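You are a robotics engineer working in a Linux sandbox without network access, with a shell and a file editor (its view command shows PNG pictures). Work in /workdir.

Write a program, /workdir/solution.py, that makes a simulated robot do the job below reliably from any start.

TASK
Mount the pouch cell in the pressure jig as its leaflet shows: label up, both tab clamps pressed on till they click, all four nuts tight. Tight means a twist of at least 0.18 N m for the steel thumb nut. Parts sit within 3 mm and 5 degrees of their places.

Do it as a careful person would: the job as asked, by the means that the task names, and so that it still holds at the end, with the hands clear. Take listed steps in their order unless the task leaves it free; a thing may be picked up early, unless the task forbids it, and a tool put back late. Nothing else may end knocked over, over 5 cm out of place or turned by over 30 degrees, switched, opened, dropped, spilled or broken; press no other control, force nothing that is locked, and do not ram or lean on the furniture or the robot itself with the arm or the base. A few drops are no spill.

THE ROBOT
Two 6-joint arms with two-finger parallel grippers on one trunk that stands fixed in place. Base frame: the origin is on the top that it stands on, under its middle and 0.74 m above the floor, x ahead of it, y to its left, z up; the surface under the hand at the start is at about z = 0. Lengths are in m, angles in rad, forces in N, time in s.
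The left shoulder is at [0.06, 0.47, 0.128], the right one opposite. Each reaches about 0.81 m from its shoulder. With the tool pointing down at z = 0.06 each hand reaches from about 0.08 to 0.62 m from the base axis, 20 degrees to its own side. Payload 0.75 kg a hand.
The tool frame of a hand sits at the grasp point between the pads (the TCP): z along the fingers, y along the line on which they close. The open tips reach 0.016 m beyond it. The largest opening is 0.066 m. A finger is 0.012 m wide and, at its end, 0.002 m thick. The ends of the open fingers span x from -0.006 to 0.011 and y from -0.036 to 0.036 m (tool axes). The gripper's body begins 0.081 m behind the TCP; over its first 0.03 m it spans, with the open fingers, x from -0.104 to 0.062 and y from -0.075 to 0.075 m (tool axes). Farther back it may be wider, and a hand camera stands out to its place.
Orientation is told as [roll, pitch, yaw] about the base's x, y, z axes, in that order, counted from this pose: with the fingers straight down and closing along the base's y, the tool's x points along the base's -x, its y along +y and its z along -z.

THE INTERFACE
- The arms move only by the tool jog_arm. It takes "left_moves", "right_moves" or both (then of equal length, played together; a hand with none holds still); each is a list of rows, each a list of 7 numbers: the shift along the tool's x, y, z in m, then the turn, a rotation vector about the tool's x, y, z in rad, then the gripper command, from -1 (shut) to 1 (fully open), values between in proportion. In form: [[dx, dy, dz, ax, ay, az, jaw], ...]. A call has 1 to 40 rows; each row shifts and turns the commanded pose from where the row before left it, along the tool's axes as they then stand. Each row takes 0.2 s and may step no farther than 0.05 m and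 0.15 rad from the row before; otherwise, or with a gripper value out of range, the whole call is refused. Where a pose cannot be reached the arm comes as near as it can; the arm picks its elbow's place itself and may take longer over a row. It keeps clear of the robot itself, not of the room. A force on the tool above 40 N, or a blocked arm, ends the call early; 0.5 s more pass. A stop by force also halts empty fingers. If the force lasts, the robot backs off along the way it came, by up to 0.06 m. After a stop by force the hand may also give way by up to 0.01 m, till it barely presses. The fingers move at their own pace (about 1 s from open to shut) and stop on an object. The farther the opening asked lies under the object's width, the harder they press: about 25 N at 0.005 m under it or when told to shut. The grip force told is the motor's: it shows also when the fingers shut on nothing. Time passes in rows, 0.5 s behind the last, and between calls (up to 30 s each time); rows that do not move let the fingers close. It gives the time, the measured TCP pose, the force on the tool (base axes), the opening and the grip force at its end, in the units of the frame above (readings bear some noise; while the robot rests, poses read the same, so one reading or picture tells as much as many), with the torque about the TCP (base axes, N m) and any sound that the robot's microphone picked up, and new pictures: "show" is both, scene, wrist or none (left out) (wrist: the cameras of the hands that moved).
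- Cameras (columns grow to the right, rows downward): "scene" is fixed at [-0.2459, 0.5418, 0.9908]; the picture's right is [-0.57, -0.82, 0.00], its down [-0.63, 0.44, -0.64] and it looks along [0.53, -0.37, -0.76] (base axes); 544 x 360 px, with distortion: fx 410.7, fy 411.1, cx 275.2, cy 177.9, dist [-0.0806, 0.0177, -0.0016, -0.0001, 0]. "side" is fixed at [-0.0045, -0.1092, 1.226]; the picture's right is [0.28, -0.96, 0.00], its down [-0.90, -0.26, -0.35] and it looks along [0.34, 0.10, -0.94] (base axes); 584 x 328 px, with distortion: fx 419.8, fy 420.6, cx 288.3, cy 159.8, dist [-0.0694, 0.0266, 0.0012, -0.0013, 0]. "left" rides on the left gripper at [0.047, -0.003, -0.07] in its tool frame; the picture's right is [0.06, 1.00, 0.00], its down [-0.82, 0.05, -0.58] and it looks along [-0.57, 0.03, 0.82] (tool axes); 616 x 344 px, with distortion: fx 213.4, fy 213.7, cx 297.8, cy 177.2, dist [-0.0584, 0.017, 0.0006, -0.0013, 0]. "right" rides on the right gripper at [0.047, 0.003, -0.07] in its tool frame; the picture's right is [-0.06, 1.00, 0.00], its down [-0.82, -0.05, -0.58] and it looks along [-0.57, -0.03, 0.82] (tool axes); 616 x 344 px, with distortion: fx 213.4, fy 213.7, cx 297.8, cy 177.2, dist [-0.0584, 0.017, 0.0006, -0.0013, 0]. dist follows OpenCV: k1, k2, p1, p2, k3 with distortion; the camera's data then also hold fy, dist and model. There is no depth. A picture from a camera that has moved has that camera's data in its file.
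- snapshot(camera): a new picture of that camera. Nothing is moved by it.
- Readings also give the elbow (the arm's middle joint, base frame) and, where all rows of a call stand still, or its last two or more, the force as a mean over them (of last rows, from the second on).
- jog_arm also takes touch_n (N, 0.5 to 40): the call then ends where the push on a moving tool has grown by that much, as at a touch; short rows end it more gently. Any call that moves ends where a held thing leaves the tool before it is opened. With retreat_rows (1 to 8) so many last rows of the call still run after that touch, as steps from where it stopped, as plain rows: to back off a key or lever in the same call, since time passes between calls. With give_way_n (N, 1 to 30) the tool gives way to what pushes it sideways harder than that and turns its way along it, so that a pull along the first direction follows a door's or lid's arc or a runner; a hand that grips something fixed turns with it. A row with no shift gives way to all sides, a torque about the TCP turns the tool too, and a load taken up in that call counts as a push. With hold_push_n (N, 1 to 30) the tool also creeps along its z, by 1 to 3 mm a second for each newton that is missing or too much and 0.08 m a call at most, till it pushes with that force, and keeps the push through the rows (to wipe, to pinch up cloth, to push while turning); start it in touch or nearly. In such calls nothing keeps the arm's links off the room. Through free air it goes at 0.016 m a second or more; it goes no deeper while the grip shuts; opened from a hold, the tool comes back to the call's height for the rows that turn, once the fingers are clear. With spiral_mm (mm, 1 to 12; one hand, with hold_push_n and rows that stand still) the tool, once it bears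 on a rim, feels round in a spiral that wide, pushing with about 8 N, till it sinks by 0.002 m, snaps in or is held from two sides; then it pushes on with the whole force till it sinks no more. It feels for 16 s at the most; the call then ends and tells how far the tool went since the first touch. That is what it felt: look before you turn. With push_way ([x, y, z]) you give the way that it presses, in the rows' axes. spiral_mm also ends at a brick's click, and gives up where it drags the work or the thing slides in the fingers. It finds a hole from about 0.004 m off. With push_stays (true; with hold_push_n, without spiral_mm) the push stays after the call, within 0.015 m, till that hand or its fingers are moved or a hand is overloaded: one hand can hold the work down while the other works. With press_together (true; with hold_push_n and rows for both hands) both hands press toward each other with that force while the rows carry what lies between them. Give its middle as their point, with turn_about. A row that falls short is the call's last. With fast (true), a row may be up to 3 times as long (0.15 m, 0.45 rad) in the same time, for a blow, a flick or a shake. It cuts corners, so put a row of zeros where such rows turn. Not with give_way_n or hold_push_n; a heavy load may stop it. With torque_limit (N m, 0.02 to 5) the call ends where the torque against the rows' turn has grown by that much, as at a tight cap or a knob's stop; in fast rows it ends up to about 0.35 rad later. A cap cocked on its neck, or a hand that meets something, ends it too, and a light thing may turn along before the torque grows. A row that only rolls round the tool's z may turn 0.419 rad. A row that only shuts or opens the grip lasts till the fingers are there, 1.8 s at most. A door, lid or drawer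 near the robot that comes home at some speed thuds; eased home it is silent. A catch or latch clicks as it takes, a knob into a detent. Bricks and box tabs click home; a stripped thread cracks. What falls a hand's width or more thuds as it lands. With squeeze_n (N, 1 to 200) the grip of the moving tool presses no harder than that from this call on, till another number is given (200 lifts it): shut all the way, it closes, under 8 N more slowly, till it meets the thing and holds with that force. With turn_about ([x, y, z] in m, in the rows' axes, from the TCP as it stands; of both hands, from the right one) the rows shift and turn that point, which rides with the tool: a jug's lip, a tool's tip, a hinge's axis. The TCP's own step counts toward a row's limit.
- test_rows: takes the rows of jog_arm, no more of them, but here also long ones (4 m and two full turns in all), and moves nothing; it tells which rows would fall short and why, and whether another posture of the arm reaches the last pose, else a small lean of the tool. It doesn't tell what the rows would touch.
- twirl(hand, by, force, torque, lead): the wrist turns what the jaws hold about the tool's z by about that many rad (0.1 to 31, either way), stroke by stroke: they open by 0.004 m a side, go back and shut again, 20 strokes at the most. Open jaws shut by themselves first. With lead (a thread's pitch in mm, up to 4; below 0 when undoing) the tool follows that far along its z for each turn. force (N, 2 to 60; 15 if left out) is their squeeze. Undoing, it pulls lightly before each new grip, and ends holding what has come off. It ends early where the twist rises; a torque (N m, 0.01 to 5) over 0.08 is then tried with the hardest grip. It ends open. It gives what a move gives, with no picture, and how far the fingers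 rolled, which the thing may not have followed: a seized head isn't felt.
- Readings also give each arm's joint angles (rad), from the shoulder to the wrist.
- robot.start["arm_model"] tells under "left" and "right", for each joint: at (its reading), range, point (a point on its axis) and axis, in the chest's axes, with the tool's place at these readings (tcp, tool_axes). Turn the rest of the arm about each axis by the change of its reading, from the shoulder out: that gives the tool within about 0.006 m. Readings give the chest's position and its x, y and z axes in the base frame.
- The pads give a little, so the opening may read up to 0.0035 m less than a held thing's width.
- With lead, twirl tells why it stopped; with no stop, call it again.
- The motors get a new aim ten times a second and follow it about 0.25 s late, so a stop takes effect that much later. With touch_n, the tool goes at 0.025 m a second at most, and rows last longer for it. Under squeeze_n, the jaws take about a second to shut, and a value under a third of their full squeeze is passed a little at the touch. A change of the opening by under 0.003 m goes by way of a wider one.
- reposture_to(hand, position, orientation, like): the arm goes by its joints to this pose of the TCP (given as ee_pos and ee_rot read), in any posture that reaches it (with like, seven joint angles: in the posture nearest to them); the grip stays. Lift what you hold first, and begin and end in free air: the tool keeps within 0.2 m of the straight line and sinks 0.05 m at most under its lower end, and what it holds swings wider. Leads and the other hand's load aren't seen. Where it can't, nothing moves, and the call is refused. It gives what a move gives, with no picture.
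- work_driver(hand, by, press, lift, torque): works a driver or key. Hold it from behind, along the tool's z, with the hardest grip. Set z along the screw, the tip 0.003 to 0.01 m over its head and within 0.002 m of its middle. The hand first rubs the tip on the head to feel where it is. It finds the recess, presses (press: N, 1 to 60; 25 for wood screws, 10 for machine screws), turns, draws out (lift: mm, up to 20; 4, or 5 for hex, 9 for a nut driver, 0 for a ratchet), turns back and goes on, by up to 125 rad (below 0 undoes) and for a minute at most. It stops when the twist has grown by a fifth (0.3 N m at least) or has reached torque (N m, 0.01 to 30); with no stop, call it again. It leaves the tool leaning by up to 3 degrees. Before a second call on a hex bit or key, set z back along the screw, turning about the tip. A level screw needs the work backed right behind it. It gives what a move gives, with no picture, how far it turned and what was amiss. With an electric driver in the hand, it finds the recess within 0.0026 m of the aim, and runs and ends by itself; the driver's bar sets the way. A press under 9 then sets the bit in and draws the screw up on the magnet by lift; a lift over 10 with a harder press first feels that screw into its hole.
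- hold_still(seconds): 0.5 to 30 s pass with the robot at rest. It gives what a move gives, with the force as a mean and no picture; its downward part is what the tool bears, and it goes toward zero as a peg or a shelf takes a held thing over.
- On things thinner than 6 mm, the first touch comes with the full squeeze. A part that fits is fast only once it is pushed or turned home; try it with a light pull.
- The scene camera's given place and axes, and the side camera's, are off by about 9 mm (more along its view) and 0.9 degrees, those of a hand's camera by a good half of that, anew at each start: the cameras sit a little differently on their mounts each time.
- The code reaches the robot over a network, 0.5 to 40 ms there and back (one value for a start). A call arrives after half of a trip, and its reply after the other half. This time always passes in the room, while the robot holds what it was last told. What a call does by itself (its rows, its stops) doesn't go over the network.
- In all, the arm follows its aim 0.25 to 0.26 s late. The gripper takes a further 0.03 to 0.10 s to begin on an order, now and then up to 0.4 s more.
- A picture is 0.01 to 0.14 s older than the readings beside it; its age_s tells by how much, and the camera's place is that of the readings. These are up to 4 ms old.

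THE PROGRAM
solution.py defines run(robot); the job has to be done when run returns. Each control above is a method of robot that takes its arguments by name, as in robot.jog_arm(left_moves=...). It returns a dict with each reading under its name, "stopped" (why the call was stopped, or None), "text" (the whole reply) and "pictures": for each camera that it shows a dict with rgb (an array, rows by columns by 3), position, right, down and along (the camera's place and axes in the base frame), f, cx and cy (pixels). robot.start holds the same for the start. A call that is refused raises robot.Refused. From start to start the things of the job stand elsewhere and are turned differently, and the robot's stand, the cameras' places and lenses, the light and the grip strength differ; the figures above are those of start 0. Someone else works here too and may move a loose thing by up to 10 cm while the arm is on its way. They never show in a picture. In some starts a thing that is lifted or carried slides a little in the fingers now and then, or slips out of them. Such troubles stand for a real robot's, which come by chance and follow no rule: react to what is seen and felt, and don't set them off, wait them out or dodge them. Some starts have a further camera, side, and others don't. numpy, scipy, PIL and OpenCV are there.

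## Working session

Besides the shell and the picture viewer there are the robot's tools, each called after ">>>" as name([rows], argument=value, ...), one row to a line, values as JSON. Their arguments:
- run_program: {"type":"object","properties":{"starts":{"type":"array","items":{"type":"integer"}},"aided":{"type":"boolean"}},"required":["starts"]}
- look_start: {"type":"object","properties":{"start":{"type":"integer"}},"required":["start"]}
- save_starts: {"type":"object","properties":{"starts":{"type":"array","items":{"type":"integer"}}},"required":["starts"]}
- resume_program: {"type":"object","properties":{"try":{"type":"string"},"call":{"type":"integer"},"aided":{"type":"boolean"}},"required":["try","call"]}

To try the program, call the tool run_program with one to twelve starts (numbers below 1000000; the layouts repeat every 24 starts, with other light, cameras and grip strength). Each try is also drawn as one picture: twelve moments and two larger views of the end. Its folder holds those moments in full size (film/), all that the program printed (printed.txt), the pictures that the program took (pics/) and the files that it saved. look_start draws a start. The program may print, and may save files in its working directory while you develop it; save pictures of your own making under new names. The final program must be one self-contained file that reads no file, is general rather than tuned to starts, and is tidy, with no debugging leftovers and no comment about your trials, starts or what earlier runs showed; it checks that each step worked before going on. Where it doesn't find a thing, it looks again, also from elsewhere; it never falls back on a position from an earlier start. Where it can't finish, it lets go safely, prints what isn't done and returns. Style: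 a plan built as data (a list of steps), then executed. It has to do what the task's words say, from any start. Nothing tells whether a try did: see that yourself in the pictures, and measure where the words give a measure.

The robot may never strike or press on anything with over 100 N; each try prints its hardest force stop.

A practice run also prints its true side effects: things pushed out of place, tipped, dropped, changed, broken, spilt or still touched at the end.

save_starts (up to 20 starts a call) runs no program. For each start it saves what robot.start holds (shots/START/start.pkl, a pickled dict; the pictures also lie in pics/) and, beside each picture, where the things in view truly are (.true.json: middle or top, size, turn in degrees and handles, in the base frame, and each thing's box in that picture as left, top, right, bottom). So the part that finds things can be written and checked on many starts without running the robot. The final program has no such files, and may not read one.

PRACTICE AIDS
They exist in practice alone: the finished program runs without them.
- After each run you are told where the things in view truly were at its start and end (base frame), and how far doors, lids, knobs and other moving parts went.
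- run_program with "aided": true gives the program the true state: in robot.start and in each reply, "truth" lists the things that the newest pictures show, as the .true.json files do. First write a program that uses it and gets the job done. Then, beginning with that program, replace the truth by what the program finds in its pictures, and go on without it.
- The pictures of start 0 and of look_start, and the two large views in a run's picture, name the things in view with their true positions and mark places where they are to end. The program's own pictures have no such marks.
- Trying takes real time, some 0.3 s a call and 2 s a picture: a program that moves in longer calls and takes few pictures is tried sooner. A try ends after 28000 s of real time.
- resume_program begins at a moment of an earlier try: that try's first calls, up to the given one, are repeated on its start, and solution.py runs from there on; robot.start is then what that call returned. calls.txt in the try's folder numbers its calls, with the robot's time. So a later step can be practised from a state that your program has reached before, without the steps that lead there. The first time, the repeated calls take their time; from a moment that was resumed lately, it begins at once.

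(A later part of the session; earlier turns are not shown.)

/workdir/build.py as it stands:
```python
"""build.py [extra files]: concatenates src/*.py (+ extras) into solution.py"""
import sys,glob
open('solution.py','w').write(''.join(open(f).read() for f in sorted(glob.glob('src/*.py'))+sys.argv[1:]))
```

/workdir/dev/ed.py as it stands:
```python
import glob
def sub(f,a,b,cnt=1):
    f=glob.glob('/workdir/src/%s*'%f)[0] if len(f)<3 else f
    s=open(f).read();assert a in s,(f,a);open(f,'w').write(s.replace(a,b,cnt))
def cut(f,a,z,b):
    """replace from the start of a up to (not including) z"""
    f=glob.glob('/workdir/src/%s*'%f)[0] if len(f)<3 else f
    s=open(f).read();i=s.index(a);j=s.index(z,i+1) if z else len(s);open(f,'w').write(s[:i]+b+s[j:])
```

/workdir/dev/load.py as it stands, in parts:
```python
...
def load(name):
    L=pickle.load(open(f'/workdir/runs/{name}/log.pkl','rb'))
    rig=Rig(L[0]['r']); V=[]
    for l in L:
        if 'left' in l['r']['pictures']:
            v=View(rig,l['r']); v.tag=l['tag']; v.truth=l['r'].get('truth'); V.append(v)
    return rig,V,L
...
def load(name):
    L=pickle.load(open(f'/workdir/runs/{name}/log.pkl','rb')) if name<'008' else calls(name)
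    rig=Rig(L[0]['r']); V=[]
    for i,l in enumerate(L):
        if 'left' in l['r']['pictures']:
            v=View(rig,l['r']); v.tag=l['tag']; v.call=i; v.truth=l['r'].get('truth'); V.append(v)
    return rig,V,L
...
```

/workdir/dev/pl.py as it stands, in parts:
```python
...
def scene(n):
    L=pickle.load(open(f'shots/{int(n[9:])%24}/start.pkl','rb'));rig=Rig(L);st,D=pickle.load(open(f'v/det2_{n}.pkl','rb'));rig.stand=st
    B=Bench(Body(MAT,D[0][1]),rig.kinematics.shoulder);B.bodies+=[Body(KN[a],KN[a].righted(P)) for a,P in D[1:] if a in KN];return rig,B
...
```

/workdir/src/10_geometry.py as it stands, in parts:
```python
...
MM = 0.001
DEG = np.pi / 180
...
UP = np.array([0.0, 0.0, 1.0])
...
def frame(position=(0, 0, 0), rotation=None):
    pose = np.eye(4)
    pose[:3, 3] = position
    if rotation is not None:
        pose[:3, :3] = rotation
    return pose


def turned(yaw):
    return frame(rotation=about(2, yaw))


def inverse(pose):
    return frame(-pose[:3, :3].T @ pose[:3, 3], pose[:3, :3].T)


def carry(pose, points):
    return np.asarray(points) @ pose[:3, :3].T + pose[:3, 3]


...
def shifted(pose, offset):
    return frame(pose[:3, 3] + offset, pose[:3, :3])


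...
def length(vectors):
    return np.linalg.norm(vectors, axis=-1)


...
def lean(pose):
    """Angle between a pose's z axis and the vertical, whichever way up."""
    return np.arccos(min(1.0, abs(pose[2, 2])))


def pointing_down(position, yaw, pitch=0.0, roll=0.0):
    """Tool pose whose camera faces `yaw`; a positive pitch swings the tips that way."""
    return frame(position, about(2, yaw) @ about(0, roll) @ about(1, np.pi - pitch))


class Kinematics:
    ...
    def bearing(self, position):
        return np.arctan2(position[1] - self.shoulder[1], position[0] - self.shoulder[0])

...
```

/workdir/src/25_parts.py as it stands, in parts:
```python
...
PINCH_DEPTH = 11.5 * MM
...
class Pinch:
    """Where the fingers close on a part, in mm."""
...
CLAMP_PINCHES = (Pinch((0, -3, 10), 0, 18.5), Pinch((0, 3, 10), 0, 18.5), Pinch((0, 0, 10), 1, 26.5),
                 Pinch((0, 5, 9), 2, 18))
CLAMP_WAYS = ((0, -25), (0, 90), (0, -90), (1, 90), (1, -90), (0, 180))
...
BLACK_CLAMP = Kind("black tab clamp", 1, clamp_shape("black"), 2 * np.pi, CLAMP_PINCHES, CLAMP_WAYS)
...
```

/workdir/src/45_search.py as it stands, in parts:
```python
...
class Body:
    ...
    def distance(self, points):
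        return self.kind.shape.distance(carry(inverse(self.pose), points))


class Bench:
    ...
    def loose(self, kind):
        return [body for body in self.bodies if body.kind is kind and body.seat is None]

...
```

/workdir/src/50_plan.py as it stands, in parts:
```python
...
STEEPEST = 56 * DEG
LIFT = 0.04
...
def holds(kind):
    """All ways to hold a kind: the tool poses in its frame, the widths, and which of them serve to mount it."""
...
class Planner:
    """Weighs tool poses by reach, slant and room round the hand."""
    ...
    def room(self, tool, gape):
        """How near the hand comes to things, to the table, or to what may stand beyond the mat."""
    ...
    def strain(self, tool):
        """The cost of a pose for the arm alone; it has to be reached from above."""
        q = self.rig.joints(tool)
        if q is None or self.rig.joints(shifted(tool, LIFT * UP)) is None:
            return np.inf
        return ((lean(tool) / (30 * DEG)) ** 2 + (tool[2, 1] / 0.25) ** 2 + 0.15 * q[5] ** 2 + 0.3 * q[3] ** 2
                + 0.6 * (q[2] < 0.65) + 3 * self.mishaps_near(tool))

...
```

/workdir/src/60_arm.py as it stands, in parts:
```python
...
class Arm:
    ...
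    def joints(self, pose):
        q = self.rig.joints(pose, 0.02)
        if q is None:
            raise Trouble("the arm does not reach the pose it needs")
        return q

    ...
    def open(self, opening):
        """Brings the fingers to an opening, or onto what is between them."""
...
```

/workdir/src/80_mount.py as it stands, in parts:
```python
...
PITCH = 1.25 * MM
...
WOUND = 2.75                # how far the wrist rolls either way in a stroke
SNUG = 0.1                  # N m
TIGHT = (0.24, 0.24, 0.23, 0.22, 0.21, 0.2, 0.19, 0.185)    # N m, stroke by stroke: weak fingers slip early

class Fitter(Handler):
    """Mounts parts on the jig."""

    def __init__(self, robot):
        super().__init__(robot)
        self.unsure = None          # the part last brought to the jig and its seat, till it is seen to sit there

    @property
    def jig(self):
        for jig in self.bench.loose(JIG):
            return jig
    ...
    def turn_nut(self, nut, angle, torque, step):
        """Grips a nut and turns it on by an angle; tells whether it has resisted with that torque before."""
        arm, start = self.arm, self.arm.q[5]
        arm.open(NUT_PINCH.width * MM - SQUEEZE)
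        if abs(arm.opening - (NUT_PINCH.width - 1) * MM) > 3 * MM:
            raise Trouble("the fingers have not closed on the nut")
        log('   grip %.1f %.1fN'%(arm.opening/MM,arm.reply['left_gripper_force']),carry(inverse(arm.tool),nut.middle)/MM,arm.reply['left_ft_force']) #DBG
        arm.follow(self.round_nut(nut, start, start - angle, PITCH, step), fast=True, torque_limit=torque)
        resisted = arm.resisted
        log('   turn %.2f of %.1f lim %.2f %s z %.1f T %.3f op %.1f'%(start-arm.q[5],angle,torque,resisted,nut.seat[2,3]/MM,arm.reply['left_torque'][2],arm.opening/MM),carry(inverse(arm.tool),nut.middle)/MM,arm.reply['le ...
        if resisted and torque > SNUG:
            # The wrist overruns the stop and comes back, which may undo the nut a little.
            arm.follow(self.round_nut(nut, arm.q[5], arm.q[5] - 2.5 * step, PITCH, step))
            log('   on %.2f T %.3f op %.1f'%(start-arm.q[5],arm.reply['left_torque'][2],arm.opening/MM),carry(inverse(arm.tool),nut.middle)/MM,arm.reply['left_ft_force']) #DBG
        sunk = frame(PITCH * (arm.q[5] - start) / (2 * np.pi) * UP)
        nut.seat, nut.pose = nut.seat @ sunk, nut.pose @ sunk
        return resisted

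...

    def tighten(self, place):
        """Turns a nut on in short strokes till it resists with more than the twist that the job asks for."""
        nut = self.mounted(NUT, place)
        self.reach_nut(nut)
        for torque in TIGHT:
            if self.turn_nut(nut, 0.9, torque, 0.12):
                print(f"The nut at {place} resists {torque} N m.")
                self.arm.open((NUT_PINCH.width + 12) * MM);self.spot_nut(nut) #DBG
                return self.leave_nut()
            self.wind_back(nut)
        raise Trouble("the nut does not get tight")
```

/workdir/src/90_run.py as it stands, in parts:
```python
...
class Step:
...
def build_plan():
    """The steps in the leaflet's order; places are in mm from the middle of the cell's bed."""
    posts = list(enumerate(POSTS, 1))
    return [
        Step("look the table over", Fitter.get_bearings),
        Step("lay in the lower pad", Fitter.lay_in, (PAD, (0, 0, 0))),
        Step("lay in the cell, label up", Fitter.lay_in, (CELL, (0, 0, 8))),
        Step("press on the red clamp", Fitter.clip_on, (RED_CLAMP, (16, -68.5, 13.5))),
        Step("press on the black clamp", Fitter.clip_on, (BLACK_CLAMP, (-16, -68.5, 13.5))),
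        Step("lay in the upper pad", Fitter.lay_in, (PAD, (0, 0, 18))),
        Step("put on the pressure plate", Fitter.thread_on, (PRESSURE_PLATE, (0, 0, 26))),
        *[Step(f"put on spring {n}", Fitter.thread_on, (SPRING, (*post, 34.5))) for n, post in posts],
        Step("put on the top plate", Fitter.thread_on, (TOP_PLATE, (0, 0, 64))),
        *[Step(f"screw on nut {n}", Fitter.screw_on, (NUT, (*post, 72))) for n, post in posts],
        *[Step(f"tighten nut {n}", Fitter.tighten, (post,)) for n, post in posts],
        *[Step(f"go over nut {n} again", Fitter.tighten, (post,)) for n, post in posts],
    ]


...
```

```bash
cd /workdir && ./lg 030_start2 | grep -v '  jig' | cut -c1-150 | awk 'NR>=62 && NR<=130' | grep 'turn\| on \|==\|TROU\|   nut' | cut -c1-110
```

```text
   turn 0.90 of 0.9 lim 0.24 False z 73.1 T 0.000 op 25.3 [ 3.7 -0.3  8.2] [0.7, -0.7, -0.4]
   nut [-0.2 -0.1  0.4] z 73.3 0.55 [677] [(289, 260, 101, -48.0), (297, 210, 56, -90.0)]
   turn 0.91 of 0.9 lim 0.23 False z 73.1 T -0.010 op 25.5 [ 3.1 -0.2  9. ] [-1.5, 0.8, -0.5]
   nut [-0.3 -0.2  0.4] z 73.4 0.57 [681] [(289, 260, 101, -94.0), (297, 210, 56, -90.0)]
   turn 0.91 of 0.9 lim 0.22 False z 73.1 T 0.000 op 25.4 [ 1.6 -0.4  9.8] [0.7, -3.2, 0.5]
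   nut [-0.3 -0.3  0.5] z 73.5 0.54 [685] [(289, 260, 101, -141.0), (297, 210, 56, -90.0)]
   turn 0.90 of 0.9 lim 0.21 False z 73.2 T -0.030 op 25.3 [ 3.2 -0.5  9.2] [-1.4, 0.0, -0.4]
   nut [-0.3 -0.2  0.2] z 73.2 0.57 [689] [(289, 260, 101, 175.0), (297, 210, 56, -90.0)]
   turn 0.89 of 0.9 lim 0.20 False z 73.1 T 0.120 op 25.1 [ 1.7 -0.5 10.1] [-4.0, 2.6, -0.2]
   nut [-0.   0.  -0.2] z 72.7 0.56 [693] [(289, 260, 100, 129.0), (297, 210, 56, -90.0)]
   turn 0.89 of 0.9 lim 0.19 False z 72.8 T 0.130 op 25.2 [2.4 0.1 9.9] [1.7, -1.1, 0.2]
   nut [-0.3 -0.4  0.4] z 73.1 0.55 [697] [(289, 260, 100, 87.0), (297, 210, 56, -90.0)]
   turn 0.25 of 0.9 lim 0.18 True z 72.9 T -0.200 op 25.5 [ 3.8 -0.4  9.3] [0.2, 0.8, 0.4]
   on 0.50 T 0.250 op 25.5 [ 3.8 -0.5  9.5] [1.4, -2.1, -9.7]
   nut [-0.4 -0.1  0.3] z 73.1 0.55 [702] [(289, 260, 100, 64.0), (297, 210, 56, -90.0)]
== tighten nut 2 [705] 1183.5 21:30
   nut [0.  0.4 1.7] z 74.2 0.71 [707] [(350, 161, 102, -108.0), (297, 210, 56, -90.0)]
   nut [0.1 0.6 1.1] z 74.5 0.66 [710] [(350, 161, 102, -108.0), (297, 210, 56, -90.0)]
   turn 0.91 of 0.9 lim 0.24 False z 73.9 T -0.020 op 26.9 [ 4.1 -0.4  9.6] [-2.8, 3.3, 0.5]
   nut [0.  0.5 0.7] z 74.4 0.67 [714] [(350, 161, 101, -158.0), (297, 210, 56, -90.0)]
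   turn 0.90 of 0.9 lim 0.24 False z 74.1 T 0.060 op 27.1 [ 2.6 -0.2  9.5] [-2.0, 1.4, 0.5]
   nut [0.  0.4 0.4] z 74.3 0.66 [718] [(350, 161, 101, 151.0), (297, 210, 56, -90.0)]
   turn 0.90 of 0.9 lim 0.23 False z 74.1 T 0.040 op 26.8 [ 3.7 -0.7  9.4] [-3.0, 4.5, -1.2]
   nut [ 0.3  0.4 -0.1] z 73.8 0.66 [722] [(350, 161, 101, 99.0), (297, 210, 56, -90.0)]
   turn 0.90 of 0.9 lim 0.22 False z 73.9 T 0.010 op 26.4 [ 2.1 -0.5 10. ] [-2.9, 2.8, -0.1]
   nut [-0.   0.4  0.3] z 74.0 0.66 [726] [(350, 161, 101, 48.0), (297, 210, 56, -90.0)]
   turn 0.90 of 0.9 lim 0.21 False z 73.8 T 0.040 op 25.2 [ 3.2 -0.5 10.3] [-3.4, 3.0, -0.2]
   nut [ 0.2  0.4 -0. ] z 73.6 0.66 [730] [(350, 161, 101, -8.0), (297, 210, 56, -90.0)]
   turn 0.90 of 0.9 lim 0.20 False z 73.6 T 0.060 op 25.1 [ 3.7 -0.4  9.9] [4.6, -5.4, 3.9]
   nut [0.1 0.5 0.2] z 73.7 0.67 [734] [(350, 161, 101, -54.0), (297, 210, 56, -90.0)]
   turn 0.90 of 0.9 lim 0.19 False z 73.6 T -0.010 op 25.4 [ 3.2 -0.7 10. ] [-3.6, 4.5, 0.3]
   nut [0.2 0.5 0. ] z 73.4 0.66 [738] [(350, 161, 100, -100.0), (297, 210, 56, -90.0)]
   turn 0.89 of 0.9 lim 0.18 False z 73.4 T 0.080 op 25.2 [ 3.1 -0.5 10.2] [-3.0, 4.0, 0.5]
   nut [0.1 0.4 0.1] z 73.3 0.66 [742] [(350, 161, 100, -144.0), (297, 210, 56, -90.0)]
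TROUBLE tighten nut 2 the nut does not get tight [742] ['tighten']
   nut [-0.1  0.5  0.6] z 73.9 0.71 [754] [(350, 161, 100, -144.0), (297, 210, 56, -90.0)]
   nut [ 0.2  0.6 -0.1] z 73.5 0.67 [757] [(350, 161, 100, -144.0), (297, 210, 56, -90.0)]
   turn 0.90 of 0.9 lim 0.24 False z 73.5 T 0.100 op 25.3 [ 3.4 -0.5 10. ] [-5.4, 4.0, -0.4]
```

```bash
cd /workdir && cat > dev/e1.py <<'EOF'
from ed import *
cut('80','SNUG = 0.1 ','\n\nclass Fitter','''SNUG, TIGHT = 0.12, 0.185   # N m
''')
sub('80','arm.q[5] - 2.5 * step, PITCH, step))','arm.q[5] - 0.24, PITCH, step))')
sub('80','''    def tighten(self, place):
        """Turns a nut on in short strokes till it resists with more than the twist that the job asks for."""''','''    def tighten(self, place, wanted):
        """Turns a nut on in short strokes till it resists; if the fingers slip, down to just over what the job asks."""''')
sub('80','''        for torque in TIGHT:
            if self.turn_nut(nut, 0.9, torque, 0.12):
                print(f"The nut at {place} resists {torque} N m.")''','''        for torque in np.linspace(wanted, TIGHT, 8).tolist():
            if self.turn_nut(nut, 0.65, torque, 0.07):
                print(f"The nut at {place} resists {torque:.3f} N m.")''')
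sub('90','Fitter.tighten, (post,)) for n, post in posts],\n        *[Step(f"go over nut {n} again", Fitter.tighten, (post,))','Fitter.tighten, (post, 0.235)) for n, post in posts],\n        *[Step(f"go over nut {n} again", Fitter.tighten, (post, 0.205))')
EOF
cd dev && python e1.py && cd .. && python build.py dev/rec.py && cat > dev/p21.py <<'EOF'
from pl import *
import collections
n=[n for n in G if n[9:]==sys.argv[1]][0]
rig,B=scene(n);b=B.loose(BLACK_CLAMP)[0]
np.set_printoptions(precision=3,suppress=True)
print(n,b.pose,carry(inverse(B.mat.pose),b.middle),rig.kinematics.distance(b.middle))
for o in B.bodies: 
    if length(o.middle-b.middle)<.12: print(o.kind.name,o.middle)
p=Planner(rig,B,b);poses,widths,m=holds(b.kind)
for skew in (0,-.25,.25,-.45,.45):
    sq=frame(b.middle)@turned(skew)@shifted(b.pose,-b.middle);tools=sq@poses
    us=(tools[:,2,2]<-np.cos(STEEPEST))&(np.abs(tools[:,2,1])<.5)
    R=[(i,rig.joints(tools[i]) is not None,np.isfinite(p.strain(tools[i]))) for i in np.flatnonzero(us)]
    print(skew,us.sum(),sum(r[1] for r in R),sum(r[2] for r in R),[(round(lean(tools[i])/DEG),round(p.strain(tools[i]),1).item(),round(p.room(tools[i],widths[i]+.006)/MM,1)) for i,a,c in R if c][:8])
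EOF
python dev/p21.py 21; python dev/p21.py 6
```

```text
007_start21 [[ 0.189  0.919  0.347  0.552]
 [ 0.036 -0.36   0.932 -0.066]
 [ 0.981 -0.163 -0.101  0.014]
 [ 0.     0.     0.     1.   ]] [ 0.174 -0.269  0.013] 0.7235613643518225
black tab clamp [ 0.556 -0.057  0.013]
thumb nut [ 0.436 -0.056  0.015]
thumb nut [0.536 0.001 0.015]
0 63 0 0 []
-0.25 63 0 0 []
0.25 63 0 0 []
-0.45 63 0 0 []
0.45 63 0 0 []Traceback (most recent call last):
  File "/workdir/dev/p21.py", line 4, in <module>
    rig,B=scene(n);b=B.loose(BLACK_CLAMP)[0]
                     ~~~~~~~~~~~~~~~~~~~~^^^
IndexError: list index out of range
```

```bash
cd /workdir && cat >> dev/p21.py <<'EOF'
K=rig.kinematics;print(K.upper,K.fore,K.hand,K.shoulder,K.limits)
for l in range(20,80,4):
    print(l,[rig.joints(pointing_down(b.middle,K.bearing(b.middle),l*DEG)@frame((-.0035,0,-PINCH_DEPTH)),m) for m in (.12,.02)])
EOF
python dev/p21.py 21 | tail -22; python - <<'EOF'
import json,glob,numpy as np
R=[]
for s in range(24):
    T={}
    for f in glob.glob(f'/workdir/shots/{s}/pics/*.true.json')+glob.glob(f'/workdir/shots/{s}/*.true.json'):
        J=json.load(open(f));J=J if isinstance(J,list) else J['things']
        for t in J:
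            if 'centre' in t: T[(t['name'],tuple(t['centre']))]=t
    for (n,c),t in T.items():
        if any(k in n for k in ('pad','cell','plate','spring','clamp','nut')) and 'dinner' not in n:
            R.append((round(float(np.hypot(c[0]-.06,c[1]-.47)),3),s,n,c))
for r in sorted(R)[::-1][:22]: print(r)
EOF
```

```text
0.45 63 0 0 []
0.3058698415993313 0.30001134978530397 0.19972345881242895 [0.06  0.47  0.128] [[-3.054  3.054]
 [-1.815  1.222]
 [ 0.035  3.107]
 [-3.054  3.054]
 [-1.833  2.199]
 [-3.054  3.054]]
20 [None, None]
24 [None, None]
28 [None, None]
32 [None, None]
36 [None, None]
40 [array([ 0.817,  1.083,  0.621,  0.   ,  0.739, -0.   ]), array([ 0.817,  1.083,  0.621,  0.   ,  0.739, -0.   ])]
44 [array([ 0.817,  1.02 ,  0.777,  0.001,  0.575, -0.   ]), array([ 0.817,  1.02 ,  0.777,  0.001,  0.575, -0.   ])]
48 [array([ 0.817,  0.98 ,  0.893,  0.001,  0.43 , -0.   ]), array([ 0.817,  0.98 ,  0.893,  0.001,  0.43 , -0.   ])]
52 [array([ 0.817,  0.954,  0.985,  0.001,  0.295, -0.001]), array([ 0.817,  0.954,  0.985,  0.001,  0.295, -0.001])]
56 [None, None]
60 [None, None]
64 [None, None]
68 [None, None]
72 [None, None]
76 [None, None]
(0.761, 6, 'black tab clamp', (0.633, -0.031, 0.01))
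(0.742, 20, 'blue spring', (0.554, -0.083, 0.015))
(0.734, 22, 'steel thumb nut', (0.549, -0.077, 0.01))
(0.734, 2, 'steel thumb nut', (0.555, -0.072, 0.007))
(0.732, 8, 'blue spring', (0.557, -0.067, 0.015))
(0.725, 14, 'black tab clamp', (0.52, -0.091, 0.01))
(0.724, 4, 'black tab clamp', (0.507, -0.099, 0.014))
(0.722, 21, 'black tab clamp', (0.548, -0.062, 0.014))
(0.713, 12, 'blue spring', (0.526, -0.07, 0.021))
(0.712, 9, 'blue spring', (0.537, -0.058, 0.021))
(0.712, 1, 'steel thumb nut', (0.533, -0.062, 0.013))
(0.711, 5, 'steel thumb nut', (0.554, -0.041, 0.007))
(0.706, 16, 'blue spring', (0.483, -0.095, 0.007))
(0.702, 20, 'steel thumb nut', (0.549, -0.034, 0.008))
(0.7, 8, 'steel thumb nut', (0.506, -0.069, 0.013))
(0.7, 6, 'blue spring', (0.497, -0.077, 0.021))
(0.697, 11, 'steel thumb nut', (0.504, -0.067, 0.013))
(0.696, 3, 'blue spring', (0.475, -0.089, 0.015))
(0.695, 19, 'black tab clamp', (0.53, -0.042, 0.016))
(0.691, 0, 'steel thumb nut', (0.505, -0.058, 0.013))
(0.689, 22, 'steel thumb nut', (0.494, -0.065, 0.013))
(0.678, 11, 'steel thumb nut', (0.529, -0.019, 0.013))
```

```bash
cd /workdir && cat > dev/e1.py <<'EOF'
from ed import *
sub('25','Pinch((0, 5, 9), 2, 18))','Pinch((0, 5, 9), 2, 18), Pinch((0, -6, 4.5), 2, 27))')
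sub('50','self.rig.joints(shifted(tool, LIFT * UP)) is None','self.rig.joints(shifted(tool, LIFT * UP), 0.07) is None')
EOF
cd dev && python e1.py && cd .. && python build.py dev/rec.py && python dev/pl.py 21 4 5 15 14; free -m
```

```text
21 12s to1 pr1 po1 si1 si0 re1 sp0 sp0 sp0 sp-(3,40>50) bl-(5,46>35L) th-(1,10>10) th-(1,20>20) th0 th-(2,27>25)
14 14s to1 pr1 po0 si0 si3 re-(2,15>0) sp0 sp-(0,10>10) sp0 sp-(2,41>50) bl-(5,45>45L) th0 th-(1,18>15) th-(2,25>25) th3
4 7s to1 pr1 po0 si0 si0 re1 sp0 sp-(0,10>10) sp-(0,5>5) sp0 bl-(13,41>50L) th0 th0 th1 th4
5 11s to1 pr1 po0 si0 si-(2,10>10) re5 sp0 sp1 sp7(1,15>15) sp0 bl-(4,45>45L) th1 th-(0,5>5) th0 th-(6,38>35)
               total        used        free      shared  buff/cache   available
Mem:            3984         313        3572          13         327        3671
Swap:              0           0           0
```

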